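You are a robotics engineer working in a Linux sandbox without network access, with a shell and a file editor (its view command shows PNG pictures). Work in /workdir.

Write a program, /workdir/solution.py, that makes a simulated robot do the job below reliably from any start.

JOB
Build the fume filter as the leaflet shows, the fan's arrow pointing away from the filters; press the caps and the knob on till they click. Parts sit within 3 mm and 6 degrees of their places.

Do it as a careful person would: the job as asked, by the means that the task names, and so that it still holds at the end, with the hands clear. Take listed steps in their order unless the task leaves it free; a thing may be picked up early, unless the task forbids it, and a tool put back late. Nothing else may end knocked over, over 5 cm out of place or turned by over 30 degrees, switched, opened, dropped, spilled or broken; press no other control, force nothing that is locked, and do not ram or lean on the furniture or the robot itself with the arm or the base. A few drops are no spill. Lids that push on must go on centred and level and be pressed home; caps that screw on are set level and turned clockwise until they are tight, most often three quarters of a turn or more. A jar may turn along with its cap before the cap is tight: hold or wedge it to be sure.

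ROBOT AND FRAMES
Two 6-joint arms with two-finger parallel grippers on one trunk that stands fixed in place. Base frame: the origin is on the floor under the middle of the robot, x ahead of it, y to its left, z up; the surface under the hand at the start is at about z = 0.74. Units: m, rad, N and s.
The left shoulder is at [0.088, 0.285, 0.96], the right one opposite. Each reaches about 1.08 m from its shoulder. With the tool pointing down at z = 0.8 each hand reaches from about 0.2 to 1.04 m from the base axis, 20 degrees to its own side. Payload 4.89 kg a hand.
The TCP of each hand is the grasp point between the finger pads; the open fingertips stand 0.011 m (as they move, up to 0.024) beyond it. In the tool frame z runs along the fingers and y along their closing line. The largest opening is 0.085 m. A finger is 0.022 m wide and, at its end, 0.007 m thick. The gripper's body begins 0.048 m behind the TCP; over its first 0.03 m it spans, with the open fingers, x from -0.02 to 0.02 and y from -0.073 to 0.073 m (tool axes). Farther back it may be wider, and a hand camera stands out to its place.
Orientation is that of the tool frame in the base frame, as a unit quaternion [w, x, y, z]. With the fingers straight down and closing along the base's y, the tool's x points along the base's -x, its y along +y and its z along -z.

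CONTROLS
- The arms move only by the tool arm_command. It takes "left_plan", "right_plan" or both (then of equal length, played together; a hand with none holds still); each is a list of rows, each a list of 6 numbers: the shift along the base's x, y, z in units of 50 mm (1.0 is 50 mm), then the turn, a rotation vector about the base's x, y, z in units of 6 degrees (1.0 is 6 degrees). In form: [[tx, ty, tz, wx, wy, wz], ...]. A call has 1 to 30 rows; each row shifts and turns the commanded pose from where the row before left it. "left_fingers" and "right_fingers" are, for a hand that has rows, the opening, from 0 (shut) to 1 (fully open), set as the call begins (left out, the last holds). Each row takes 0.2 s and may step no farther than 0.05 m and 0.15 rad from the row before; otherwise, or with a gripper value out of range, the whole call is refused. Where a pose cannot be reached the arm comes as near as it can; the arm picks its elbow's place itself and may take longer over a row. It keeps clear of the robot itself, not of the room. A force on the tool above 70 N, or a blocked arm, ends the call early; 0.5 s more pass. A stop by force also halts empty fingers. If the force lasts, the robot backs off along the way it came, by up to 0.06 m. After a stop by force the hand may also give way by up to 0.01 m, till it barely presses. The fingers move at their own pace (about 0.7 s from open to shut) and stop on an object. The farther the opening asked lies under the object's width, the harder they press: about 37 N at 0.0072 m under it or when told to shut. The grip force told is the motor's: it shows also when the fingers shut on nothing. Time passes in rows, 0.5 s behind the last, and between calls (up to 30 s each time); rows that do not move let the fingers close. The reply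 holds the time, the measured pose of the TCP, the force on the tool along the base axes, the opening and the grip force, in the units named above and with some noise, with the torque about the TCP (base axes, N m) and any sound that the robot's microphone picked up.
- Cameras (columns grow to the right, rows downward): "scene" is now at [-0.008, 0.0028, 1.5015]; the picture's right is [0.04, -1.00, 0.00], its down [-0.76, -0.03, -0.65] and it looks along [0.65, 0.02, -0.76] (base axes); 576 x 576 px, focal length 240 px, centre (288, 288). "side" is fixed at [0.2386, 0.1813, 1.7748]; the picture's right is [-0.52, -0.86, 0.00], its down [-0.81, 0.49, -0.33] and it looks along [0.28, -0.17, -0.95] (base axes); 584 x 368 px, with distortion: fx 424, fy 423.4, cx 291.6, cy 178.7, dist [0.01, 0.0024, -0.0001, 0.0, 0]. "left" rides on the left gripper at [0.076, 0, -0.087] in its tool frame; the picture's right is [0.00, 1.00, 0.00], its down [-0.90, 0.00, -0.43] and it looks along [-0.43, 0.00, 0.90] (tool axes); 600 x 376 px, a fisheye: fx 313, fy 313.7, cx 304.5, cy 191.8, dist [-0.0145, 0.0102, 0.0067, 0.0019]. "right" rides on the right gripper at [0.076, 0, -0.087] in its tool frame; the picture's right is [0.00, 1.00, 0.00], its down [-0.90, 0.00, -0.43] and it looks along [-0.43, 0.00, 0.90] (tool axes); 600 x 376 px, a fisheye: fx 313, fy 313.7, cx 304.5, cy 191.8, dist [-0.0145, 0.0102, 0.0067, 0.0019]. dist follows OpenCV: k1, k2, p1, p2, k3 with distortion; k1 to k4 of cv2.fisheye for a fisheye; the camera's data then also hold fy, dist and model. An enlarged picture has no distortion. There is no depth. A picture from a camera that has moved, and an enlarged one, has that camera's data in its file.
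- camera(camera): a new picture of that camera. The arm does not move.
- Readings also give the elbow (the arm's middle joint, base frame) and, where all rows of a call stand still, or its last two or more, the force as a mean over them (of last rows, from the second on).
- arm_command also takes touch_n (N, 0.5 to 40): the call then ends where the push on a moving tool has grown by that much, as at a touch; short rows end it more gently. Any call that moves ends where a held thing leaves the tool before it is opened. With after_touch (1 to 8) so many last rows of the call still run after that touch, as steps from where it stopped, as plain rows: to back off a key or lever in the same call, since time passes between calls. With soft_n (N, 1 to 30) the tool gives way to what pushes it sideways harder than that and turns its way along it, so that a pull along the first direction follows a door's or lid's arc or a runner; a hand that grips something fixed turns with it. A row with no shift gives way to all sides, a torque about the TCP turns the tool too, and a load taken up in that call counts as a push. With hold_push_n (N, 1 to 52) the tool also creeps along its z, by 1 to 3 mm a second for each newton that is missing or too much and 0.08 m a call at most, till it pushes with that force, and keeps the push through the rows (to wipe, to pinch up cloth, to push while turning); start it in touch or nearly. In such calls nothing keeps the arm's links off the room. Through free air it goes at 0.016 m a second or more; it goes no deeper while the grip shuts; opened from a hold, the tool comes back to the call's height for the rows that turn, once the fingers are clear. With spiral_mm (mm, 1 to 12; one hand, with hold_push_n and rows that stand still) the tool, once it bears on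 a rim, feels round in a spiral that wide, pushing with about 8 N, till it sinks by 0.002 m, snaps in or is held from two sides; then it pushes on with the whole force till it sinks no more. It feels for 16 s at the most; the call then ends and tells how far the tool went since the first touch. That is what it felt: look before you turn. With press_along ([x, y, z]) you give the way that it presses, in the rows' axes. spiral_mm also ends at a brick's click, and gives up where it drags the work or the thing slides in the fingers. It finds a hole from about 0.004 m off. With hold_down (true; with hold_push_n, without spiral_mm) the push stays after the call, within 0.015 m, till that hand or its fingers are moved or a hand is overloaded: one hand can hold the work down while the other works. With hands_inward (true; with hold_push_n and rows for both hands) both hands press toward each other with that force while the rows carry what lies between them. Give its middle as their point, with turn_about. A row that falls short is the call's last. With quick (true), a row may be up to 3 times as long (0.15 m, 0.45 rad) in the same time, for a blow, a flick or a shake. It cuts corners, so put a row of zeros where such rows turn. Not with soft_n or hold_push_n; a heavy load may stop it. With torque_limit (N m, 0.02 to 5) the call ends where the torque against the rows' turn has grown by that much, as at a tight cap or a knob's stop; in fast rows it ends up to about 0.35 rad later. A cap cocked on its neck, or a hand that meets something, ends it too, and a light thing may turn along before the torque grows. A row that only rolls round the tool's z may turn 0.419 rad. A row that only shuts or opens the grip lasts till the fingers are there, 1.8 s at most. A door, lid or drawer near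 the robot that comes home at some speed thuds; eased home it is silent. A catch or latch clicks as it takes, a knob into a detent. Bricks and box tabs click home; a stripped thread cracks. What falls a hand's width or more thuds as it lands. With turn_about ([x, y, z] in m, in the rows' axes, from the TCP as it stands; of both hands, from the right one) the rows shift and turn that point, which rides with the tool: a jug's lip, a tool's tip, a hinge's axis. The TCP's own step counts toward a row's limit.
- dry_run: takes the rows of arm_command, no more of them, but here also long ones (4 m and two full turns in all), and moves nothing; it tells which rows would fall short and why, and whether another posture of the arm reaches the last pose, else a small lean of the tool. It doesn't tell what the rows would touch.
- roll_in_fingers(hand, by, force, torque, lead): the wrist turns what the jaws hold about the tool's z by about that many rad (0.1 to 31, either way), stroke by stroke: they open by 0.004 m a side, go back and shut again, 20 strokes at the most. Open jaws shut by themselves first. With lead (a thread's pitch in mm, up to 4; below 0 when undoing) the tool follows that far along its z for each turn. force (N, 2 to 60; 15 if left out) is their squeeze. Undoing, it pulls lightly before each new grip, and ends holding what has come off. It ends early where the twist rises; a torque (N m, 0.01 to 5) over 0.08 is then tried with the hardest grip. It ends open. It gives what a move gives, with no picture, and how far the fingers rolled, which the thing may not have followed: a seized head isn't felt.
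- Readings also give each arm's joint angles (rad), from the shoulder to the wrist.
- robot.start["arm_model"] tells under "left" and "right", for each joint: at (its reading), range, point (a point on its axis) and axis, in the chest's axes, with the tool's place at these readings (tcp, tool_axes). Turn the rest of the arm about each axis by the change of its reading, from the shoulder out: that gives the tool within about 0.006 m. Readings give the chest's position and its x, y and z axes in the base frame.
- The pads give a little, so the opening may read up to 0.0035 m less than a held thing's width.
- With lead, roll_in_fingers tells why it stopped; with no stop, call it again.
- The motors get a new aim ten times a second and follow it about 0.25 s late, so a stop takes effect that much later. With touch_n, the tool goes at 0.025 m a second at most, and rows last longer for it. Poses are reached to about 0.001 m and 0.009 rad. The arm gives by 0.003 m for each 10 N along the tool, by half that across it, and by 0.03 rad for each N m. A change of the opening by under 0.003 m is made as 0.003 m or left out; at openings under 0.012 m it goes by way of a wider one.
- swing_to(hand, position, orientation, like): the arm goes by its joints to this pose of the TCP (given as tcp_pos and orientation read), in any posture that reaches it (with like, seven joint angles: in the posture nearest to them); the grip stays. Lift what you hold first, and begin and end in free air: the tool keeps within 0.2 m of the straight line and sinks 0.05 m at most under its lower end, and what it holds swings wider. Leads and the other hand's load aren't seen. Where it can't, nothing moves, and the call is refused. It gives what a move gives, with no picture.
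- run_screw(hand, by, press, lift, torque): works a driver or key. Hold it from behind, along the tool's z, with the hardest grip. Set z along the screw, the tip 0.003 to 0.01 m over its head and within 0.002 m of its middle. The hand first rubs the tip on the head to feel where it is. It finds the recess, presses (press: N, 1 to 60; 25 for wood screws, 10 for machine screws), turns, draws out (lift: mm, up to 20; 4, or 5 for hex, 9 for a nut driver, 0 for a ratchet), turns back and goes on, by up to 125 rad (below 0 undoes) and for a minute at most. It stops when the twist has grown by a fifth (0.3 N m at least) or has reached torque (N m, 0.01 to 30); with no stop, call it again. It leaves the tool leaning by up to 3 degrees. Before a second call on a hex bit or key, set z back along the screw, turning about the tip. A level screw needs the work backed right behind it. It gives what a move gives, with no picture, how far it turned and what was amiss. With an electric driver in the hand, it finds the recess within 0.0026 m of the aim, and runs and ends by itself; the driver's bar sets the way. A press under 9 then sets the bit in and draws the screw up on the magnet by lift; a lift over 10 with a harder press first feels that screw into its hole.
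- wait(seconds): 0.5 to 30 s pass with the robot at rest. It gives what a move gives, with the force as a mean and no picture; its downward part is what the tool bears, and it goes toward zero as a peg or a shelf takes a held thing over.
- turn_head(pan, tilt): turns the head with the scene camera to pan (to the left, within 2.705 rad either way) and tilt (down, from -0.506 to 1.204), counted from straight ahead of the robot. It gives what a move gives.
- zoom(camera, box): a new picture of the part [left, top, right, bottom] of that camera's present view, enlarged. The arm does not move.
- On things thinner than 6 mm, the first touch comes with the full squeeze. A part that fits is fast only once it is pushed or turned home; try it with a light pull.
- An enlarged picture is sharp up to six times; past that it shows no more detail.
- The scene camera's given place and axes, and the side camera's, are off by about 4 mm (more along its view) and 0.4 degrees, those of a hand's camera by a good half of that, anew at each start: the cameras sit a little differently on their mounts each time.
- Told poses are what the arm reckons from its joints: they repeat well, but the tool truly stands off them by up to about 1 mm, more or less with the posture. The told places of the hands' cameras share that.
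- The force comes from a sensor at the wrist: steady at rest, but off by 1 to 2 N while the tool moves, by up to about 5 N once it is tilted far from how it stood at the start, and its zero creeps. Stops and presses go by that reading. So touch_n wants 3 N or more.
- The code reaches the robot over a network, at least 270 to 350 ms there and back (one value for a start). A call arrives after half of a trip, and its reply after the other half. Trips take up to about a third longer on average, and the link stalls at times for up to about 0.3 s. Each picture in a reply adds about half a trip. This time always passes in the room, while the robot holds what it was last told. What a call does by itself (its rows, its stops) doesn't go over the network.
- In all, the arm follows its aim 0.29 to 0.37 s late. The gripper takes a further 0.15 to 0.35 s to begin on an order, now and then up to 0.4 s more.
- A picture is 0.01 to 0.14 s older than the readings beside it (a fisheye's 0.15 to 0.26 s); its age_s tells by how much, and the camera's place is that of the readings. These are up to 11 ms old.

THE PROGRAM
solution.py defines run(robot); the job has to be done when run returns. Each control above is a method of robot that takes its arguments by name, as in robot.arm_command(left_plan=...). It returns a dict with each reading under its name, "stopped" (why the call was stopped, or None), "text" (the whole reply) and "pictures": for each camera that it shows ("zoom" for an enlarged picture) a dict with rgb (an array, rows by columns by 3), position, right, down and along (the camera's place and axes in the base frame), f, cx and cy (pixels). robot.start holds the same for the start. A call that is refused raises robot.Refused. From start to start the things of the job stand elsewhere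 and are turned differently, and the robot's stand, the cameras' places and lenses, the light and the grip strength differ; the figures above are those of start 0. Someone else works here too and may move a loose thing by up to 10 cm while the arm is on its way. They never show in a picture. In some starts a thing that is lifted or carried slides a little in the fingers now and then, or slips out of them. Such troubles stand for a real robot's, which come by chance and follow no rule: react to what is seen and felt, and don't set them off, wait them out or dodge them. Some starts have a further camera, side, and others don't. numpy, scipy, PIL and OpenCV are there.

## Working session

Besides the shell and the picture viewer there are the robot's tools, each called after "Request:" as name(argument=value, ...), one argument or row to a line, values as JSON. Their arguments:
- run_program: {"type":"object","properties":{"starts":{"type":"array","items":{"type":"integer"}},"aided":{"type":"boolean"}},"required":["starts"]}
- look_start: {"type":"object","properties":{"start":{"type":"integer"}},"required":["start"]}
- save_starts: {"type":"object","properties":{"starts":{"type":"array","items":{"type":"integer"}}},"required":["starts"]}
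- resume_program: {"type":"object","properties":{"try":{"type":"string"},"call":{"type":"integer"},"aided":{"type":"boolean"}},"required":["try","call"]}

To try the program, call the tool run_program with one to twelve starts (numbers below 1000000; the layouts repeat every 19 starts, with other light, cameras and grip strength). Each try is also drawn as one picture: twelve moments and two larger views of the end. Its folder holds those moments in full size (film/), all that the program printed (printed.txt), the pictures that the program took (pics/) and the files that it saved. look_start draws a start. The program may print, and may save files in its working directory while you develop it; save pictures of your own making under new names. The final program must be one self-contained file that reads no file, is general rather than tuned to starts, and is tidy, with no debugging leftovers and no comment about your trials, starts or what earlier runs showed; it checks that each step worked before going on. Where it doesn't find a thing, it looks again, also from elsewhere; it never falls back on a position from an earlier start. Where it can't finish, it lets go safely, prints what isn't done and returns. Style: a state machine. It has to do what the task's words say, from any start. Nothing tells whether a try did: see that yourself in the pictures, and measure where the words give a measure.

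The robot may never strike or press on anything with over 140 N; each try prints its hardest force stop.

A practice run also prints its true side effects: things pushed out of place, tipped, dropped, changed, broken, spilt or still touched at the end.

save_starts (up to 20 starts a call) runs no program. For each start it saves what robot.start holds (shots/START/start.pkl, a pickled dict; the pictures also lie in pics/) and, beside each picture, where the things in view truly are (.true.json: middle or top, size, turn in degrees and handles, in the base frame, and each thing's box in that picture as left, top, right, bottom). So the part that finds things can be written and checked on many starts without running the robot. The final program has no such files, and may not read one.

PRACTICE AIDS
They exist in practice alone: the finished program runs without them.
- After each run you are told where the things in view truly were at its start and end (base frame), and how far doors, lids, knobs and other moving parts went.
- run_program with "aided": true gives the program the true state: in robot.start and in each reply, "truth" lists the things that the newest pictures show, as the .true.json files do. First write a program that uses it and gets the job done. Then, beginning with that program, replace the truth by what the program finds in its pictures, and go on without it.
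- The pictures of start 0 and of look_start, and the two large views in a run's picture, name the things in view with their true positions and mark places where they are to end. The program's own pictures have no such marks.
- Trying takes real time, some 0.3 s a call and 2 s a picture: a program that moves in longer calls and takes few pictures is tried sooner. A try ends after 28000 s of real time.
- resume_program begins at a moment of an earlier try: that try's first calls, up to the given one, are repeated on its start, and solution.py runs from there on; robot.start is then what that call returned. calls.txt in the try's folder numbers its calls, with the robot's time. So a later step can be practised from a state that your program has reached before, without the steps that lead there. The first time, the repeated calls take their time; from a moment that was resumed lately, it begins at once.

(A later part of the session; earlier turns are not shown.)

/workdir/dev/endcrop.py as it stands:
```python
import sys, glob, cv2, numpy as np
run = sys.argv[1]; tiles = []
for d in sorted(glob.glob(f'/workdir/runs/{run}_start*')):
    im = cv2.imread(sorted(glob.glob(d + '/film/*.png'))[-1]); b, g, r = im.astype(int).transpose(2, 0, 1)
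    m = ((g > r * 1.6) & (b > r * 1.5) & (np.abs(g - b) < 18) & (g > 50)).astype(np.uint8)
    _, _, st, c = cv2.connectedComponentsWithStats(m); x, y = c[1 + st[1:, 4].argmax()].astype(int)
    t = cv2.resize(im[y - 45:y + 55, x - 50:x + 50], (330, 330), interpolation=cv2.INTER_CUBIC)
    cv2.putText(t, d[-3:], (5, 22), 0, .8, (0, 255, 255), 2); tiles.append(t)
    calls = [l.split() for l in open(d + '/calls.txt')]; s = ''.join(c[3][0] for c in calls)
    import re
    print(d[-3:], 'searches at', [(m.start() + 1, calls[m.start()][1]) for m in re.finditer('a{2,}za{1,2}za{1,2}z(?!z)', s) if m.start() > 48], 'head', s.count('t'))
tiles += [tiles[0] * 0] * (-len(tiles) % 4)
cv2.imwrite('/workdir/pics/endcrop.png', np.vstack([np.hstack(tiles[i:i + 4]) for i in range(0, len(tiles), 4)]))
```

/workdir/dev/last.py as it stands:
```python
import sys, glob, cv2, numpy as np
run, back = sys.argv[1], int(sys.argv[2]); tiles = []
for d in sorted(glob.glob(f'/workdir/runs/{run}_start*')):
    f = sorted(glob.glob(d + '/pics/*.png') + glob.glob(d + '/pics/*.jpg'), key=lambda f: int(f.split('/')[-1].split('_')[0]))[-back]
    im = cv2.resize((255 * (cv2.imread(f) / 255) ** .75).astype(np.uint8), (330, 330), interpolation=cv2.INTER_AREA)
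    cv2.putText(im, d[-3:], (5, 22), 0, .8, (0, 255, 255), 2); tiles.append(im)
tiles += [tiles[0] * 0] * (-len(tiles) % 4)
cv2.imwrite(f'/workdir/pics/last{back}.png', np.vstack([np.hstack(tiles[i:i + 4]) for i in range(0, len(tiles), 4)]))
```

View /workdir/pics/episodes.png

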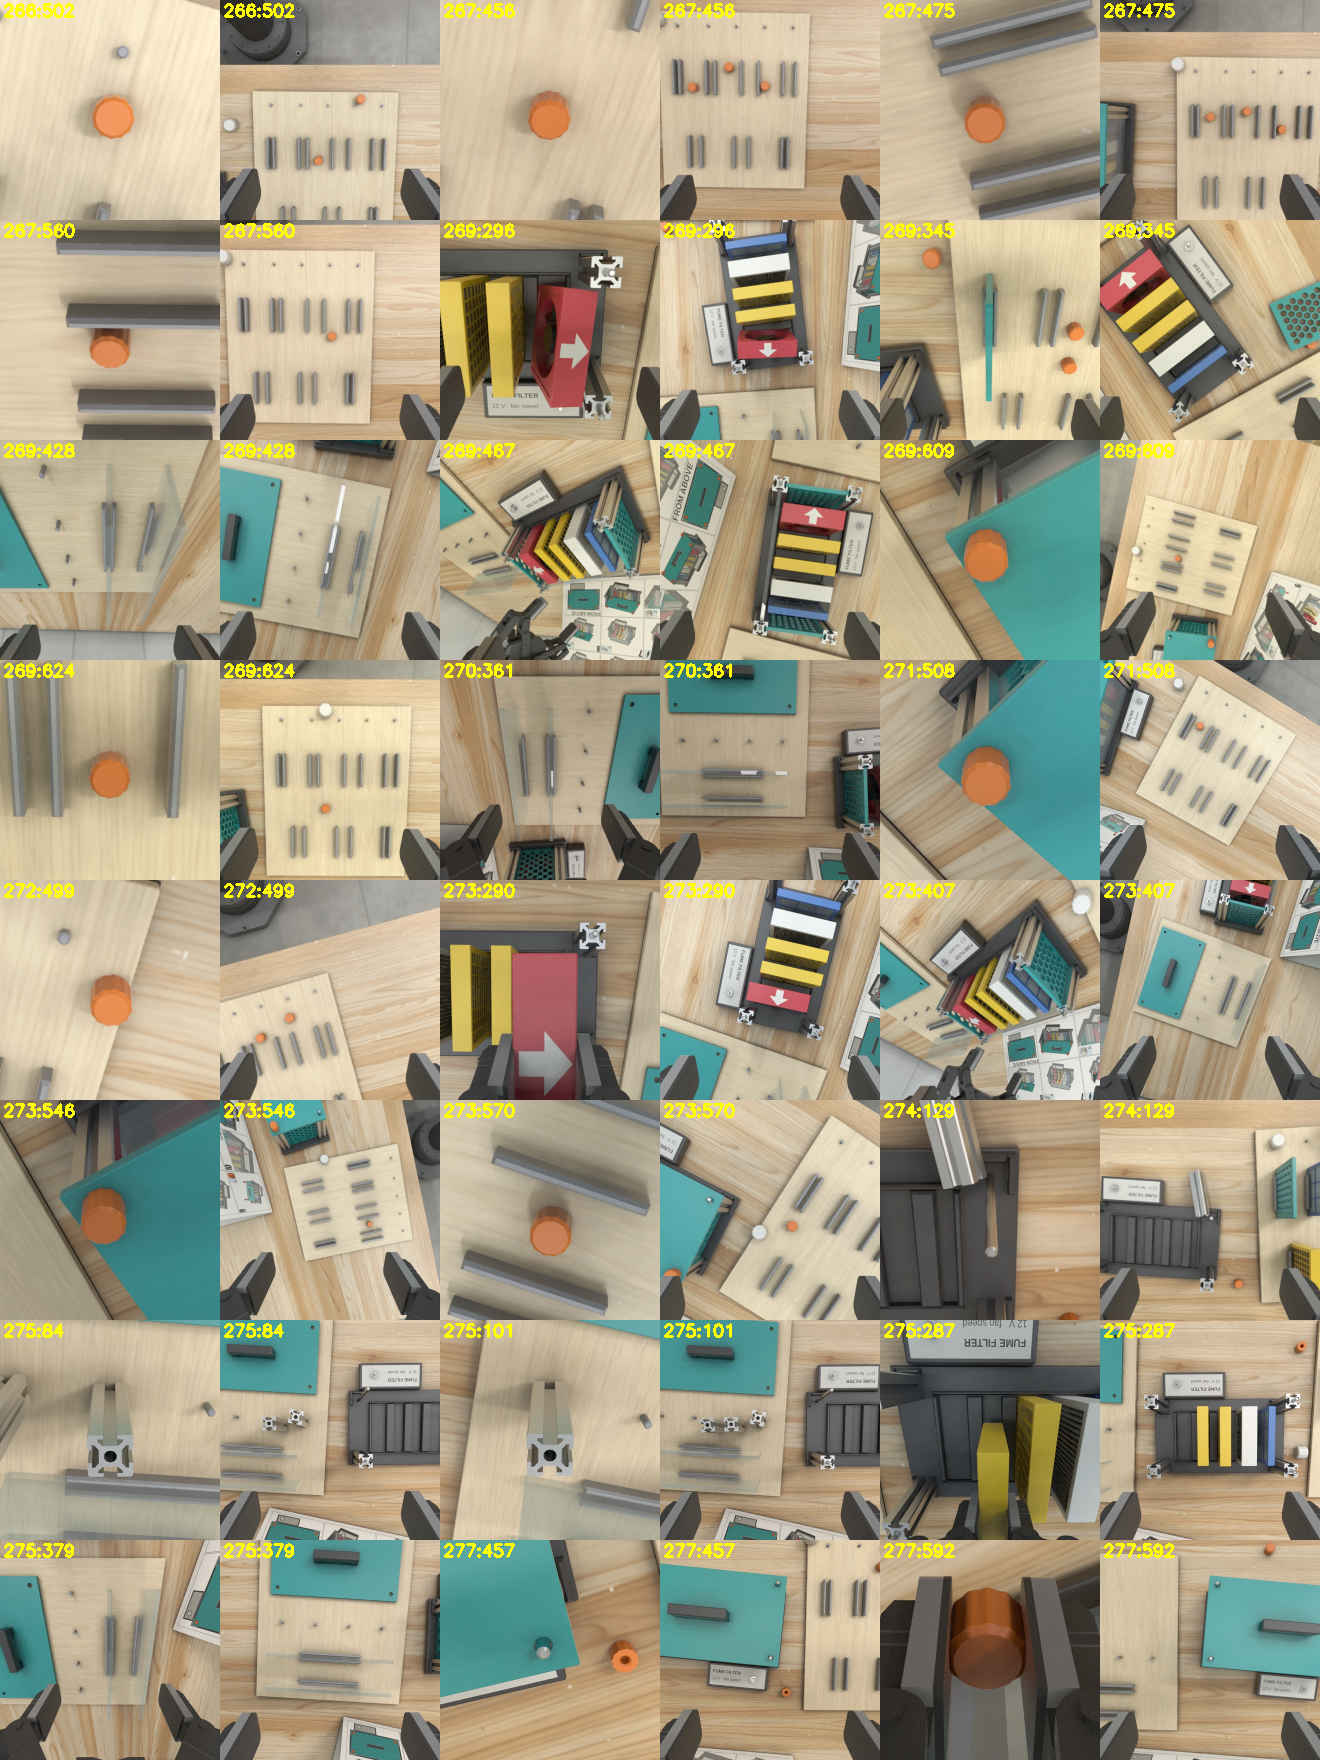

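Request:
run_program(
  starts=[278,279,280,281,282,283,284,301,303,304,307,309],
)

```text
start 278: the program ran to its end; ended at 1327 s after 555 calls; force stops 0; side effects: none; picture: runs/037_start278/film.png
truly, at the start (base frame, m): filter base middle [0.627, 0.047, 0.794], turned -90.0 degrees; slotted post middle [0.627, -0.165, 0.79], turned -99.0 degrees; slotted post middle [0.627, -0.225, 0.79], turned -92.0 degrees; slotted post middle [0.627, -0.285, 0.79], turned -85.0 degrees; slotted post middle [0.627, -0.345, 0.79], turned -78.0 degrees; side window middle [0.685, -0.255, 0.789], turned 0.0 degrees; end grille middle [0.56, 0.225, 0.789], turned -90.0 degrees; side window middle [0.735, -0.255, 0.789], turned 0.0 degrees; end grille middle [0.695, 0.42, 0.789], turned -90.0 degrees; dust screen middle [0.56, 0.285, 0.789], turned -90.0 degrees; pleated filter middle [0.455, 0.358, 0.789], turned -2.0 degrees; carbon cassette middle [0.56, 0.425, 0.789], turned -90.0 degrees; carbon cassette middle [0.695, 0.255, 0.789], turned -90.0 degrees; filter fan middle [0.56, 0.355, 0.789], turned 90.0 degrees; filter lid middle [0.508, -0.371, 0.763], turned 105.0 degrees; rod cap middle [0.466, 0.458, 0.756], turned 141.0 degrees
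truly, at the end (base frame, m): filter base middle [0.627, 0.048, 0.794], turned -90.0 degrees; slotted post middle [0.599, 0.148, 0.793], turned -89.0 degrees; slotted post middle [0.699, 0.148, 0.793], turned -91.0 degrees; slotted post middle [0.699, -0.052, 0.793], turned -90.0 degrees; slotted post middle [0.599, -0.052, 0.793], turned -90.0 degrees; side window middle [0.698, 0.048, 0.792], turned 0.0 degrees; end grille middle [0.649, -0.052, 0.792], turned -90.0 degrees; side window middle [0.599, 0.048, 0.792], turned 0.0 degrees; end grille middle [0.649, 0.148, 0.792], turned -90.0 degrees; dust screen middle [0.649, 0.119, 0.792], turned -90.0 degrees; pleated filter middle [0.649, 0.087, 0.792], turned -90.0 degrees; carbon cassette middle [0.649, 0.02, 0.792], turned -90.0 degrees; carbon cassette middle [0.648, 0.052, 0.792], turned -90.0 degrees; filter fan middle [0.649, -0.016, 0.792], turned -90.0 degrees; filter lid middle [0.649, 0.048, 0.848], turned -90.0 degrees; rod cap middle [0.599, -0.052, 0.847], turned 68.0 degrees
The fume filter is built.

start 279: the program ran to its end; ended at 1316 s after 561 calls; force stops 0; side effects: none; picture: runs/037_start279/film.png
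truly, at the start (base frame, m): filter base middle [0.675, -0.043, 0.794], turned -93.0 degrees; slotted post middle [0.634, -0.235, 0.79], turned -99.0 degrees; slotted post middle [0.634, -0.295, 0.79], turned -92.0 degrees; slotted post middle [0.635, -0.355, 0.79], turned -85.0 degrees; slotted post middle [0.635, -0.415, 0.79], turned -78.0 degrees; side window middle [0.693, -0.324, 0.789], turned 0.0 degrees; end grille middle [0.56, 0.175, 0.789], turned -90.0 degrees; side window middle [0.743, -0.324, 0.789], turned 0.0 degrees; end grille middle [0.695, 0.37, 0.789], turned -90.0 degrees; dust screen middle [0.56, 0.235, 0.789], turned -90.0 degrees; pleated filter middle [0.764, 0.326, 0.789], turned 88.0 degrees; carbon cassette middle [0.56, 0.375, 0.789], turned -90.0 degrees; carbon cassette middle [0.695, 0.205, 0.789], turned -90.0 degrees; filter fan middle [0.56, 0.305, 0.789], turned 90.0 degrees; filter lid middle [0.49, -0.342, 0.763], turned 103.0 degrees; rod cap middle [0.557, 0.263, 0.756], turned -166.0 degrees
truly, at the end (base frame, m): filter base middle [0.675, -0.043, 0.794], turned -93.0 degrees; slotted post middle [0.653, 0.058, 0.793], turned -94.0 degrees; slotted post middle [0.753, 0.053, 0.793], turned -93.0 degrees; slotted post middle [0.742, -0.147, 0.793], turned -93.0 degrees; slotted post middle [0.642, -0.141, 0.793], turned -93.0 degrees; side window middle [0.748, -0.048, 0.792], turned 177.0 degrees; end grille middle [0.692, -0.145, 0.792], turned -93.0 degrees; side window middle [0.647, -0.042, 0.792], turned 177.0 degrees; end grille middle [0.703, 0.055, 0.792], turned -93.0 degrees; dust screen middle [0.7, 0.027, 0.792], turned -93.0 degrees; pleated filter middle [0.7, -0.005, 0.792], turned 87.0 degrees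; carbon cassette middle [0.695, -0.072, 0.792], turned -93.0 degrees; carbon cassette middle [0.697, -0.04, 0.792], turned -93.0 degrees; filter fan middle [0.694, -0.108, 0.792], turned -93.0 degrees; filter lid middle [0.697, -0.044, 0.848], turned -93.0 degrees; rod cap middle [0.642, -0.142, 0.847], turned -109.0 degrees
The fume filter is built.

start 280: the program ran to its end; ended at 1325 s after 547 calls; force stops 0; side effects: none; picture: runs/037_start280/film.png
truly, at the start (base frame, m): filter base middle [0.771, -0.072, 0.794], turned 97.0 degrees; slotted post middle [0.749, -0.287, 0.79], turned -104.0 degrees; slotted post middle [0.744, -0.347, 0.79], turned -97.0 degrees; slotted post middle [0.739, -0.407, 0.79], turned -90.0 degrees; slotted post middle [0.734, -0.467, 0.79], turned -83.0 degrees; side window middle [0.799, -0.382, 0.789], turned -5.0 degrees; end grille middle [0.66, 0.125, 0.789], turned -90.0 degrees; side window middle [0.849, -0.386, 0.789], turned -5.0 degrees; end grille middle [0.795, 0.32, 0.789], turned -90.0 degrees; dust screen middle [0.66, 0.185, 0.789], turned -90.0 degrees; pleated filter middle [0.795, 0.24, 0.789], turned -90.0 degrees; carbon cassette middle [0.66, 0.325, 0.789], turned -90.0 degrees; carbon cassette middle [0.795, 0.155, 0.789], turned -90.0 degrees; filter fan middle [0.66, 0.255, 0.789], turned 90.0 degrees; filter lid middle [0.631, -0.368, 0.763], turned -95.0 degrees; rod cap middle [0.727, 0.257, 0.756], turned -27.0 degrees
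truly, at the end (base frame, m): filter base middle [0.772, -0.072, 0.794], turned 97.0 degrees; slotted post middle [0.713, -0.179, 0.793], turned -84.0 degrees; slotted post middle [0.812, -0.167, 0.793], turned -83.0 degrees; slotted post middle [0.787, 0.031, 0.793], turned -83.0 degrees; slotted post middle [0.688, 0.019, 0.793], turned -83.0 degrees; side window middle [0.799, -0.069, 0.792], turned -173.0 degrees; end grille middle [0.762, -0.174, 0.792], turned -83.0 degrees; side window middle [0.7, -0.081, 0.792], turned -173.0 degrees; end grille middle [0.737, 0.024, 0.792], turned -83.0 degrees; dust screen middle [0.758, -0.145, 0.792], turned -83.0 degrees; pleated filter middle [0.754, -0.114, 0.792], turned -83.0 degrees; carbon cassette middle [0.75, -0.079, 0.792], turned -83.0 degrees; carbon cassette middle [0.746, -0.047, 0.792], turned -83.0 degrees; filter fan middle [0.742, -0.011, 0.792], turned 97.0 degrees; filter lid middle [0.75, -0.074, 0.848], turned 97.0 degrees; rod cap middle [0.787, 0.031, 0.847], turned -48.0 degrees
The fume filter is built.

start 281: the program ran to its end; ended at 1260 s after 544 calls; force stops 0; side effects: none; picture: runs/037_start281/film.png
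truly, at the start (base frame, m): filter base middle [0.698, 0.094, 0.794], turned -97.0 degrees; slotted post middle [0.649, -0.13, 0.79], turned -101.0 degrees; slotted post middle [0.646, -0.19, 0.79], turned -94.0 degrees; slotted post middle [0.644, -0.25, 0.79], turned -87.0 degrees; slotted post middle [0.641, -0.31, 0.79], turned -80.0 degrees; side window middle [0.703, -0.223, 0.789], turned -2.0 degrees; end grille middle [0.56, 0.275, 0.789], turned -90.0 degrees; side window middle [0.753, -0.225, 0.789], turned -2.0 degrees; end grille middle [0.695, 0.47, 0.789], turned -90.0 degrees; dust screen middle [0.56, 0.335, 0.789], turned -90.0 degrees; pleated filter middle [0.695, 0.39, 0.789], turned -90.0 degrees; carbon cassette middle [0.56, 0.475, 0.789], turned -90.0 degrees; carbon cassette middle [0.695, 0.305, 0.789], turned -90.0 degrees; filter fan middle [0.56, 0.405, 0.789], turned 90.0 degrees; filter lid middle [0.516, -0.303, 0.763], turned -104.0 degrees; rod cap middle [0.64, 0.504, 0.756], turned 169.0 degrees
truly, at the end (base frame, m): filter base middle [0.698, 0.094, 0.794], turned -97.0 degrees; slotted post middle [0.782, 0.185, 0.793], turned -97.0 degrees; slotted post middle [0.658, -0.001, 0.793], turned -97.0 degrees; slotted post middle [0.758, -0.014, 0.793], turned -97.0 degrees; slotted post middle [0.683, 0.197, 0.793], turned -8.0 degrees; side window middle [0.77, 0.086, 0.792], turned -7.0 degrees; end grille middle [0.733, 0.191, 0.792], turned -97.0 degrees; side window middle [0.67, 0.098, 0.792], turned -7.0 degrees; end grille middle [0.708, -0.007, 0.792], turned -97.0 degrees; dust screen middle [0.73, 0.163, 0.792], turned -97.0 degrees; pleated filter middle [0.725, 0.131, 0.792], turned -97.0 degrees; carbon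 cassette middle [0.717, 0.065, 0.792], turned -97.0 degrees; carbon cassette middle [0.721, 0.097, 0.792], turned -97.0 degrees; filter fan middle [0.712, 0.029, 0.792], turned -97.0 degrees; filter lid middle [0.721, 0.091, 0.848], turned -97.0 degrees; rod cap middle [0.683, 0.197, 0.847], turned 147.0 degrees
The fume filter is built.

start 282: the program ran to its end; ended at 1481 s after 621 calls; force stops 0; side effects: none; picture: runs/037_start282/film.png
truly, at the start (base frame, m): filter base middle [0.7, 0.014, 0.794], turned 7.0 degrees; slotted post middle [0.687, -0.173, 0.79], turned -92.0 degrees; slotted post middle [0.694, -0.233, 0.79], turned -85.0 degrees; slotted post middle [0.701, -0.292, 0.79], turned -78.0 degrees; slotted post middle [0.708, -0.352, 0.79], turned -71.0 degrees; side window middle [0.755, -0.256, 0.789], turned 7.0 degrees; end grille middle [0.61, 0.225, 0.789], turned -90.0 degrees; side window middle [0.805, -0.25, 0.789], turned 7.0 degrees; end grille middle [0.745, 0.42, 0.789], turned -90.0 degrees; dust screen middle [0.61, 0.285, 0.789], turned -90.0 degrees; pleated filter middle [0.826, 0.36, 0.788], turned 59.0 degrees; carbon cassette middle [0.61, 0.425, 0.789], turned -90.0 degrees; carbon cassette middle [0.745, 0.255, 0.789], turned -90.0 degrees; filter fan middle [0.61, 0.355, 0.789], turned 90.0 degrees; filter lid middle [0.588, -0.275, 0.763], turned -83.0 degrees; rod cap middle [0.531, 0.346, 0.756], turned -134.0 degrees
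truly, at the end (base frame, m): filter base middle [0.7, 0.013, 0.794], turned 7.0 degrees; slotted post middle [0.605, -0.027, 0.793], turned -83.0 degrees; slotted post middle [0.803, -0.001, 0.793], turned -84.0 degrees; slotted post middle [0.79, 0.098, 0.793], turned -82.0 degrees; slotted post middle [0.592, 0.072, 0.793], turned -83.0 degrees; side window middle [0.704, -0.014, 0.792], turned 98.0 degrees; end grille middle [0.797, 0.049, 0.792], turned -173.0 degrees; side window middle [0.691, 0.085, 0.792], turned 97.0 degrees; end grille middle [0.598, 0.023, 0.792], turned -173.0 degrees; dust screen middle [0.627, 0.026, 0.792], turned -173.0 degrees; pleated filter middle [0.658, 0.031, 0.792], turned 7.0 degrees; carbon cassette middle [0.725, 0.039, 0.792], turned -173.0 degrees; carbon cassette middle [0.693, 0.035, 0.792], turned -173.0 degrees; filter fan middle [0.761, 0.044, 0.792], turned 7.0 degrees; filter lid middle [0.698, 0.036, 0.848], turned 7.0 degrees; rod cap middle [0.605, -0.027, 0.847], turned 172.0 degrees
The fume filter is built.

start 283: the program ran to its end; ended at 1410 s after 581 calls; force stops 0; side effects: none; picture: runs/037_start283/film.png
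truly, at the start (base frame, m): filter base middle [0.729, 0.047, 0.794], turned -21.0 degrees; slotted post middle [0.745, -0.161, 0.79], turned -100.0 degrees; slotted post middle [0.744, -0.221, 0.79], turned -93.0 degrees; slotted post middle [0.742, -0.281, 0.79], turned -86.0 degrees; slotted post middle [0.741, -0.341, 0.79], turned -79.0 degrees; side window middle [0.801, -0.252, 0.789], turned -1.0 degrees; end grille middle [0.66, 0.225, 0.789], turned -90.0 degrees; side window middle [0.851, -0.254, 0.789], turned -1.0 degrees; end grille middle [0.795, 0.42, 0.789], turned -90.0 degrees; dust screen middle [0.66, 0.285, 0.789], turned -90.0 degrees; pleated filter middle [0.922, 0.447, 0.751], turned -54.0 degrees; carbon cassette middle [0.66, 0.425, 0.789], turned -90.0 degrees; carbon cassette middle [0.795, 0.255, 0.789], turned -90.0 degrees; filter fan middle [0.66, 0.355, 0.789], turned 90.0 degrees; filter lid middle [0.619, -0.321, 0.763], turned -108.0 degrees; rod cap middle [0.57, 0.43, 0.756], turned -90.0 degrees
truly, at the end (base frame, m): filter base middle [0.729, 0.046, 0.794], turned -21.0 degrees; slotted post middle [0.848, 0.077, 0.793], turned -111.0 degrees; slotted post middle [0.662, 0.15, 0.793], turned -21.0 degrees; slotted post middle [0.812, -0.016, 0.793], turned -111.0 degrees; slotted post middle [0.626, 0.056, 0.793], turned -21.0 degrees; side window middle [0.755, 0.113, 0.792], turned -111.0 degrees; end grille middle [0.83, 0.031, 0.792], turned -21.0 degrees; side window middle [0.719, 0.02, 0.792], turned -111.0 degrees; end grille middle [0.644, 0.103, 0.792], turned -21.0 degrees; dust screen middle [0.67, 0.093, 0.792], turned -21.0 degrees; pleated filter middle [0.701, 0.081, 0.792], turned -21.0 degrees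; carbon cassette middle [0.762, 0.057, 0.792], turned -21.0 degrees; carbon cassette middle [0.733, 0.068, 0.792], turned -21.0 degrees; filter fan middle [0.797, 0.044, 0.792], turned -22.0 degrees; filter lid middle [0.737, 0.067, 0.848], turned 158.0 degrees; rod cap middle [0.848, 0.077, 0.847], turned -127.0 degrees
The fume filter is built.

start 284: the program ran to its end; ended at 1374 s after 575 calls; force stops 0; side effects: none; picture: runs/037_start284/film.png
truly, at the start (base frame, m): filter base middle [0.791, 0.098, 0.794], turned -88.0 degrees; slotted post middle [0.81, -0.13, 0.79], turned -106.0 degrees; slotted post middle [0.803, -0.19, 0.79], turned -99.0 degrees; slotted post middle [0.795, -0.249, 0.79], turned -92.0 degrees; slotted post middle [0.788, -0.309, 0.79], turned -85.0 degrees; side window middle [0.857, -0.226, 0.789], turned -7.0 degrees; end grille middle [0.71, 0.275, 0.789], turned -90.0 degrees; side window middle [0.906, -0.232, 0.789], turned -7.0 degrees; end grille middle [0.845, 0.47, 0.789], turned -90.0 degrees; dust screen middle [0.71, 0.335, 0.789], turned -90.0 degrees; pleated filter middle [0.812, 0.418, 0.789], turned -62.0 degrees; carbon cassette middle [0.71, 0.475, 0.789], turned -90.0 degrees; carbon cassette middle [0.845, 0.305, 0.789], turned -90.0 degrees; filter fan middle [0.71, 0.405, 0.789], turned 90.0 degrees; filter lid middle [0.667, -0.265, 0.763], turned -112.0 degrees; rod cap middle [0.612, 0.505, 0.756], turned 12.0 degrees
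truly, at the end (base frame, m): filter base middle [0.79, 0.098, 0.794], turned -89.0 degrees; slotted post middle [0.86, 0.2, 0.793], turned -88.0 degrees; slotted post middle [0.76, 0.198, 0.793], turned -89.0 degrees; slotted post middle [0.865, 0.0, 0.793], turned -89.0 degrees; slotted post middle [0.765, -0.002, 0.793], turned -88.0 degrees; side window middle [0.862, 0.1, 0.792], turned -179.0 degrees; end grille middle [0.815, -0.001, 0.792], turned -89.0 degrees; side window middle [0.763, 0.097, 0.792], turned 1.0 degrees; end grille middle [0.81, 0.198, 0.792], turned -89.0 degrees; dust screen middle [0.811, 0.17, 0.792], turned -89.0 degrees; pleated filter middle [0.811, 0.138, 0.792], turned -88.0 degrees; carbon cassette middle [0.813, 0.071, 0.792], turned -89.0 degrees; carbon cassette middle [0.812, 0.103, 0.792], turned -88.0 degrees; filter fan middle [0.815, 0.035, 0.792], turned -88.0 degrees; filter lid middle [0.812, 0.099, 0.848], turned -89.0 degrees; rod cap middle [0.76, 0.197, 0.847], turned -54.0 degrees
The fume filter is built.

start 301: the program ran to its end; ended at 1483 s after 617 calls; force stops 0; side effects: none; picture: runs/037_start301/film.png
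truly, at the start (base frame, m): filter base middle [0.7, 0.014, 0.794], turned 7.0 degrees; slotted post middle [0.687, -0.173, 0.79], turned -92.0 degrees; slotted post middle [0.694, -0.233, 0.79], turned -85.0 degrees; slotted post middle [0.701, -0.292, 0.79], turned -78.0 degrees; slotted post middle [0.708, -0.352, 0.79], turned -71.0 degrees; side window middle [0.755, -0.256, 0.789], turned 7.0 degrees; end grille middle [0.61, 0.225, 0.789], turned -90.0 degrees; side window middle [0.805, -0.25, 0.789], turned 7.0 degrees; end grille middle [0.745, 0.42, 0.789], turned -90.0 degrees; dust screen middle [0.61, 0.285, 0.789], turned -90.0 degrees; pleated filter middle [0.826, 0.36, 0.788], turned 59.0 degrees; carbon cassette middle [0.61, 0.425, 0.789], turned -90.0 degrees; carbon cassette middle [0.745, 0.255, 0.789], turned -90.0 degrees; filter fan middle [0.61, 0.355, 0.789], turned 90.0 degrees; filter lid middle [0.588, -0.275, 0.763], turned -83.0 degrees; rod cap middle [0.531, 0.346, 0.756], turned -134.0 degrees
truly, at the end (base frame, m): filter base middle [0.7, 0.014, 0.794], turned 7.0 degrees; slotted post middle [0.605, -0.027, 0.793], turned -83.0 degrees; slotted post middle [0.803, -0.002, 0.793], turned -82.0 degrees; slotted post middle [0.79, 0.098, 0.793], turned -83.0 degrees; slotted post middle [0.592, 0.072, 0.793], turned -83.0 degrees; side window middle [0.704, -0.015, 0.792], turned 97.0 degrees; end grille middle [0.796, 0.048, 0.792], turned -173.0 degrees; side window middle [0.691, 0.085, 0.792], turned 98.0 degrees; end grille middle [0.598, 0.022, 0.792], turned -172.0 degrees; dust screen middle [0.626, 0.026, 0.792], turned -172.0 degrees; pleated filter middle [0.658, 0.03, 0.792], turned 7.0 degrees; carbon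 cassette middle [0.725, 0.039, 0.792], turned -173.0 degrees; carbon cassette middle [0.693, 0.035, 0.792], turned -173.0 degrees; filter fan middle [0.761, 0.044, 0.792], turned 7.0 degrees; filter lid middle [0.698, 0.035, 0.848], turned 8.0 degrees; rod cap middle [0.605, -0.027, 0.847], turned 173.0 degrees
The fume filter is built.

start 303: the program ran to its end; ended at 1683 s after 673 calls; force stops 0; side effects: none; picture: runs/037_start303/film.png
truly, at the start (base frame, m): filter base middle [0.791, 0.098, 0.794], turned -88.0 degrees; slotted post middle [0.81, -0.13, 0.79], turned -106.0 degrees; slotted post middle [0.803, -0.19, 0.79], turned -99.0 degrees; slotted post middle [0.795, -0.249, 0.79], turned -92.0 degrees; slotted post middle [0.788, -0.309, 0.79], turned -85.0 degrees; side window middle [0.857, -0.226, 0.789], turned -7.0 degrees; end grille middle [0.71, 0.275, 0.789], turned -90.0 degrees; side window middle [0.906, -0.232, 0.789], turned -7.0 degrees; end grille middle [0.845, 0.47, 0.789], turned -90.0 degrees; dust screen middle [0.71, 0.335, 0.789], turned -90.0 degrees; pleated filter middle [0.812, 0.418, 0.789], turned -62.0 degrees; carbon cassette middle [0.71, 0.475, 0.789], turned -90.0 degrees; carbon cassette middle [0.845, 0.305, 0.789], turned -90.0 degrees; filter fan middle [0.71, 0.405, 0.789], turned 90.0 degrees; filter lid middle [0.667, -0.265, 0.763], turned -112.0 degrees; rod cap middle [0.612, 0.505, 0.756], turned 12.0 degrees
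truly, at the end (base frame, m): filter base middle [0.791, 0.099, 0.794], turned -88.0 degrees; slotted post middle [0.86, 0.202, 0.793], turned -88.0 degrees; slotted post middle [0.759, 0.198, 0.793], turned -88.0 degrees; slotted post middle [0.867, 0.001, 0.793], turned -88.0 degrees; slotted post middle [0.767, -0.003, 0.793], turned -88.0 degrees; side window middle [0.863, 0.101, 0.792], turned -178.0 degrees; end grille middle [0.809, 0.2, 0.792], turned -88.0 degrees; side window middle [0.763, 0.097, 0.792], turned 2.0 degrees; end grille middle [0.817, 0.0, 0.792], turned -88.0 degrees; dust screen middle [0.81, 0.171, 0.792], turned -88.0 degrees; pleated filter middle [0.811, 0.139, 0.792], turned -88.0 degrees; carbon cassette middle [0.814, 0.072, 0.792], turned -88.0 degrees; carbon cassette middle [0.813, 0.104, 0.792], turned -88.0 degrees; filter fan middle [0.815, 0.036, 0.792], turned -88.0 degrees; filter lid middle [0.813, 0.1, 0.848], turned -88.0 degrees; rod cap middle [0.76, 0.198, 0.847], turned -66.0 degrees
The fume filter is built.

start 304: the program ran to its end; ended at 1406 s after 575 calls; force stops 0; side effects: none; picture: runs/037_start304/film.png
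truly, at the start (base frame, m): filter base middle [0.601, 0.023, 0.794], turned -87.0 degrees; slotted post middle [0.577, -0.182, 0.79], turned -98.0 degrees; slotted post middle [0.577, -0.242, 0.79], turned -91.0 degrees; slotted post middle [0.578, -0.302, 0.79], turned -84.0 degrees; slotted post middle [0.579, -0.362, 0.79], turned -77.0 degrees; side window middle [0.636, -0.271, 0.789], turned 1.0 degrees; end grille middle [0.51, 0.232, 0.789], turned -91.0 degrees; side window middle [0.686, -0.271, 0.789], turned 1.0 degrees; end grille middle [0.646, 0.425, 0.789], turned -91.0 degrees; dust screen middle [0.51, 0.292, 0.789], turned -91.0 degrees; pleated filter middle [0.765, 0.355, 0.751], turned 23.0 degrees; carbon cassette middle [0.512, 0.431, 0.789], turned -91.0 degrees; carbon cassette middle [0.645, 0.26, 0.789], turned -91.0 degrees; filter fan middle [0.511, 0.361, 0.789], turned 89.0 degrees; filter lid middle [0.468, -0.273, 0.763], turned -89.0 degrees; rod cap middle [0.58, 0.328, 0.756], turned 14.0 degrees
truly, at the end (base frame, m): filter base middle [0.6, 0.023, 0.794], turned -87.0 degrees; slotted post middle [0.578, -0.078, 0.793], turned -88.0 degrees; slotted post middle [0.678, -0.073, 0.793], turned -87.0 degrees; slotted post middle [0.667, 0.127, 0.793], turned -87.0 degrees; slotted post middle [0.567, 0.121, 0.793], turned -87.0 degrees; side window middle [0.573, 0.021, 0.792], turned 3.0 degrees; end grille middle [0.628, -0.076, 0.792], turned -87.0 degrees; side window middle [0.673, 0.026, 0.792], turned 3.0 degrees; end grille middle [0.618, 0.124, 0.792], turned -86.0 degrees; dust screen middle [0.619, 0.095, 0.792], turned -87.0 degrees; pleated filter middle [0.62, 0.063, 0.792], turned -87.0 degrees; carbon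 cassette middle [0.624, -0.003, 0.792], turned -87.0 degrees; carbon cassette middle [0.623, 0.028, 0.792], turned -87.0 degrees; filter fan middle [0.626, -0.04, 0.792], turned -87.0 degrees; filter lid middle [0.622, 0.024, 0.848], turned -87.0 degrees; rod cap middle [0.678, -0.073, 0.847], turned -15.0 degrees
The fume filter is built.

start 307: the program ran to its end; ended at 1398 s after 579 calls; force stops 0; side effects: none; picture: runs/037_start307/film.png
truly, at the start (base frame, m): filter base middle [0.806, 0.039, 0.794], turned -82.0 degrees; slotted post middle [0.786, -0.168, 0.79], turned -95.0 degrees; slotted post middle [0.79, -0.228, 0.79], turned -88.0 degrees; slotted post middle [0.794, -0.288, 0.79], turned -81.0 degrees; slotted post middle [0.798, -0.348, 0.79], turned -74.0 degrees; side window middle [0.85, -0.254, 0.789], turned 4.0 degrees; end grille middle [0.71, 0.225, 0.789], turned -90.0 degrees; side window middle [0.9, -0.251, 0.789], turned 4.0 degrees; end grille middle [0.845, 0.42, 0.789], turned -90.0 degrees; dust screen middle [0.71, 0.285, 0.789], turned -90.0 degrees; pleated filter middle [0.845, 0.34, 0.789], turned -90.0 degrees; carbon cassette middle [0.71, 0.425, 0.789], turned -90.0 degrees; carbon cassette middle [0.845, 0.255, 0.789], turned -90.0 degrees; filter fan middle [0.71, 0.355, 0.789], turned 90.0 degrees; filter lid middle [0.682, -0.265, 0.763], turned -86.0 degrees; rod cap middle [0.767, 0.316, 0.756], turned -25.0 degrees
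truly, at the end (base frame, m): filter base middle [0.806, 0.039, 0.794], turned -83.0 degrees; slotted post middle [0.864, 0.148, 0.793], turned -83.0 degrees; slotted post middle [0.89, -0.051, 0.793], turned -83.0 degrees; slotted post middle [0.791, -0.063, 0.793], turned -83.0 degrees; slotted post middle [0.765, 0.135, 0.793], turned -83.0 degrees; side window middle [0.778, 0.035, 0.792], turned -172.0 degrees; end grille middle [0.841, -0.057, 0.792], turned -82.0 degrees; side window middle [0.878, 0.048, 0.792], turned -172.0 degrees; end grille middle [0.816, 0.141, 0.792], turned -82.0 degrees; dust screen middle [0.818, 0.113, 0.792], turned -82.0 degrees; pleated filter middle [0.823, 0.081, 0.792], turned -83.0 degrees; carbon cassette middle [0.828, 0.047, 0.792], turned -83.0 degrees; carbon cassette middle [0.832, 0.015, 0.792], turned -83.0 degrees; filter fan middle [0.837, -0.021, 0.792], turned -83.0 degrees; filter lid middle [0.827, 0.042, 0.848], turned 97.0 degrees; rod cap middle [0.765, 0.135, 0.847], turned -32.0 degrees
The fume filter is built.

start 309: the program ran to its end; ended at 1355 s after 566 calls; force stops 0; side effects: none; picture: runs/037_start309/film.png
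truly, at the start (base frame, m): filter base middle [0.753, -0.002, 0.794], turned -171.0 degrees; slotted post middle [0.747, -0.228, 0.79], turned -98.0 degrees; slotted post middle [0.747, -0.288, 0.79], turned -91.0 degrees; slotted post middle [0.748, -0.348, 0.79], turned -84.0 degrees; slotted post middle [0.748, -0.408, 0.79], turned -77.0 degrees; side window middle [0.806, -0.317, 0.789], turned 1.0 degrees; end grille middle [0.66, 0.175, 0.789], turned -90.0 degrees; side window middle [0.856, -0.317, 0.789], turned 1.0 degrees; end grille middle [0.795, 0.37, 0.789], turned -90.0 degrees; dust screen middle [0.66, 0.235, 0.789], turned -90.0 degrees; pleated filter middle [0.874, 0.305, 0.788], turned 71.0 degrees; carbon cassette middle [0.66, 0.375, 0.789], turned -90.0 degrees; carbon cassette middle [0.795, 0.205, 0.789], turned -90.0 degrees; filter fan middle [0.66, 0.305, 0.789], turned 90.0 degrees; filter lid middle [0.638, -0.375, 0.763], turned -90.0 degrees; rod cap middle [0.728, 0.378, 0.756], turned 51.0 degrees
truly, at the end (base frame, m): filter base middle [0.753, -0.002, 0.794], turned -171.0 degrees; slotted post middle [0.666, -0.089, 0.793], turned -81.0 degrees; slotted post middle [0.863, -0.057, 0.793], turned -81.0 degrees; slotted post middle [0.848, 0.042, 0.793], turned -81.0 degrees; slotted post middle [0.65, 0.01, 0.793], turned -81.0 degrees; side window middle [0.765, -0.073, 0.792], turned 99.0 degrees; end grille middle [0.658, -0.04, 0.792], turned -171.0 degrees; side window middle [0.748, 0.026, 0.792], turned 99.0 degrees; end grille middle [0.855, -0.007, 0.792], turned -171.0 degrees; dust screen middle [0.827, -0.012, 0.792], turned -171.0 degrees; pleated filter middle [0.796, -0.017, 0.792], turned 9.0 degrees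; carbon cassette middle [0.729, -0.028, 0.792], turned -171.0 degrees; carbon cassette middle [0.761, -0.023, 0.792], turned -171.0 degrees; filter fan middle [0.694, -0.034, 0.792], turned -171.0 degrees; filter lid middle [0.757, -0.024, 0.848], turned 9.0 degrees; rod cap middle [0.666, -0.089, 0.847], turned -1.0 degrees
The fume filter is built.
```

```bash
cd /workdir; python3 dev/endcheck.py <<'EOF'
278: 627 48 -90 599 148 793 -89 699 148 793 -91 699 -52 793 -90 599 -52 793 -90 698 48 792 0 649 -52 792 -90 599 48 792 0 649 148 792 -90 649 119 792 -90 649 87 792 -90 649 20 792 -90 648 52 792 -90 649 -16 792 -90 649 48 848 -90 599 -52 847 0
279: 675 -43 -93 653 58 793 -94 753 53 793 -93 742 -147 793 -93 642 -141 793 -93 748 -48 792 177 692 -145 792 -93 647 -42 792 177 703 55 792 -93 700 27 792 -93 700 -5 792 87 695 -72 792 -93 697 -40 792 -93 694 -108 792 -93 697 -44 848 -93 642 -142 847 0
280: 772 -72 97 713 -179 793 -84 812 -167 793 -83 787 31 793 -83 688 19 793 -83 799 -69 792 -173 762 -174 792 -83 700 -81 792 -173 737 24 792 -83 758 -145 792 -83 754 -114 792 -83 750 -79 792 -83 746 -47 792 -83 742 -11 792 97 750 -74 848 97 787 31 847 0
281: 698 94 -97 782 185 793 -97 658 -1 793 -97 758 -14 793 -97 683 197 793 -8 770 86 792 -7 733 191 792 -97 670 98 792 -7 708 -7 792 -97 730 163 792 -97 725 131 792 -97 717 65 792 -97 721 97 792 -97 712 29 792 -97 721 91 848 -97 683 197 847 0
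282: 700 13 7 605 -27 793 -83 803 -1 793 -84 790 98 793 -82 592 72 793 -83 704 -14 792 98 797 49 792 -173 691 85 792 97 598 23 792 -173 627 26 792 -173 658 31 792 7 725 39 792 -173 693 35 792 -173 761 44 792 7 698 36 848 7 605 -27 847 0
283: 729 46 -21 848 77 793 -111 662 150 793 -21 812 -16 793 -111 626 56 793 -21 755 113 792 -111 830 31 792 -21 719 20 792 -111 644 103 792 -21 670 93 792 -21 701 81 792 -21 762 57 792 -21 733 68 792 -21 797 44 792 -22 737 67 848 158 848 77 847 0
284: 790 98 -89 860 200 793 -88 760 198 793 -89 865 0 793 -89 765 -2 793 -88 862 100 792 -179 815 -1 792 -89 763 97 792 1 810 198 792 -89 811 170 792 -89 811 138 792 -88 813 71 792 -89 812 103 792 -88 815 35 792 -88 812 99 848 -89 760 197 847 0
301: 700 14 7 605 -27 793 -83 803 -2 793 -82 790 98 793 -83 592 72 793 -83 704 -15 792 97 796 48 792 -173 691 85 792 98 598 22 792 -172 626 26 792 -172 658 30 792 7 725 39 792 -173 693 35 792 -173 761 44 792 7 698 35 848 8 605 -27 847 0
303: 791 99 -88 860 202 793 -88 759 198 793 -88 867 1 793 -88 767 -3 793 -88 863 101 792 -178 809 200 792 -88 763 97 792 2 817 0 792 -88 810 171 792 -88 811 139 792 -88 814 72 792 -88 813 104 792 -88 815 36 792 -88 813 100 848 -88 760 198 847 0
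304: 600 23 -87 578 -78 793 -88 678 -73 793 -87 667 127 793 -87 567 121 793 -87 573 21 792 3 628 -76 792 -87 673 26 792 3 618 124 792 -86 619 95 792 -87 620 63 792 -87 624 -3 792 -87 623 28 792 -87 626 -40 792 -87 622 24 848 -87 678 -73 847 0
307: 806 39 -83 864 148 793 -83 890 -51 793 -83 791 -63 793 -83 765 135 793 -83 778 35 792 -172 841 -57 792 -82 878 48 792 -172 816 141 792 -82 818 113 792 -82 823 81 792 -83 828 47 792 -83 832 15 792 -83 837 -21 792 -83 827 42 848 97 765 135 847 0
309: 753 -2 -171 666 -89 793 -81 863 -57 793 -81 848 42 793 -81 650 10 793 -81 765 -73 792 99 658 -40 792 -171 748 26 792 99 855 -7 792 -171 827 -12 792 -171 796 -17 792 9 729 -28 792 -171 761 -23 792 -171 694 -34 792 -171 757 -24 848 9 666 -89 847 0
EOF
python3 dev/last.py 037 1; python3 dev/endcrop.py 037 >/dev/null; python3 dev/episodes.py 037 | cut -c1-24; python3 -c "
import cv2,numpy as np
a,b=(cv2.resize(cv2.imread('/workdir/pics/'+f),None,fx=.72,fy=.72,interpolation=cv2.INTER_AREA) for f in('endcrop.png','last1.png')); cv2.imwrite('/workdir/pics/both.png',np.vstack([a,b]))"; cmp solution.py dev/solution_036.py && cmp solution.py runs/037_start309/solution.py && echo unchanged
```

```text
278 worst mm (1.1, 'window') worst deg (1.0, 'post') seats filled 15
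279 worst mm (1.7, 'window') worst deg (1.0, 'post') seats filled 15
280 worst mm (1.2, 'grille') worst deg (1.0, 'post') seats filled 15
281 worst mm (1.6, 'screen') worst deg (1.0, 'post') seats filled 15
282 worst mm (2.1, 'grille') worst deg (1.0, 'window') seats filled 15
283 worst mm (1.1, 'post') worst deg (1.0, 'lid') seats filled 15
284 worst mm (2.0, 'fan') worst deg (1.0, 'post') seats filled 15
301 worst mm (1.7, 'grille') worst deg (1.0, 'window') seats filled 15
303 worst mm (1.2, 'post') worst deg (0.0, 'window') seats filled 15
304 worst mm (1.4, 'window') worst deg (1.0, 'post') seats filled 15
307 worst mm (1.6, 'post') worst deg (1.0, 'window') seats filled 15
309 worst mm (1.2, 'grille') worst deg (0.0, 'window') seats filled 15
278 call 498 1189.1 s; b
279 call 498 1167.8 s; b
282 call 536 1264.3 s; b
283 call 497 1210.8 s; b
301 call 366 864.5 s; be
301 call 586 1410.4 s; b
303 call 114 317.1 s; be
303 call 291 734.2 s; be
303 call 421 1084.9 s; b
303 call 643 1605.5 s; b
304 call 327 826.7 s; be
307 call 189 482.6 s; be
307 call 326 800.1 s; be
309 call 357 861.9 s; be
309 call 493 1177.1 s; b
309 call 509 1223.0 s; b
unchanged
```

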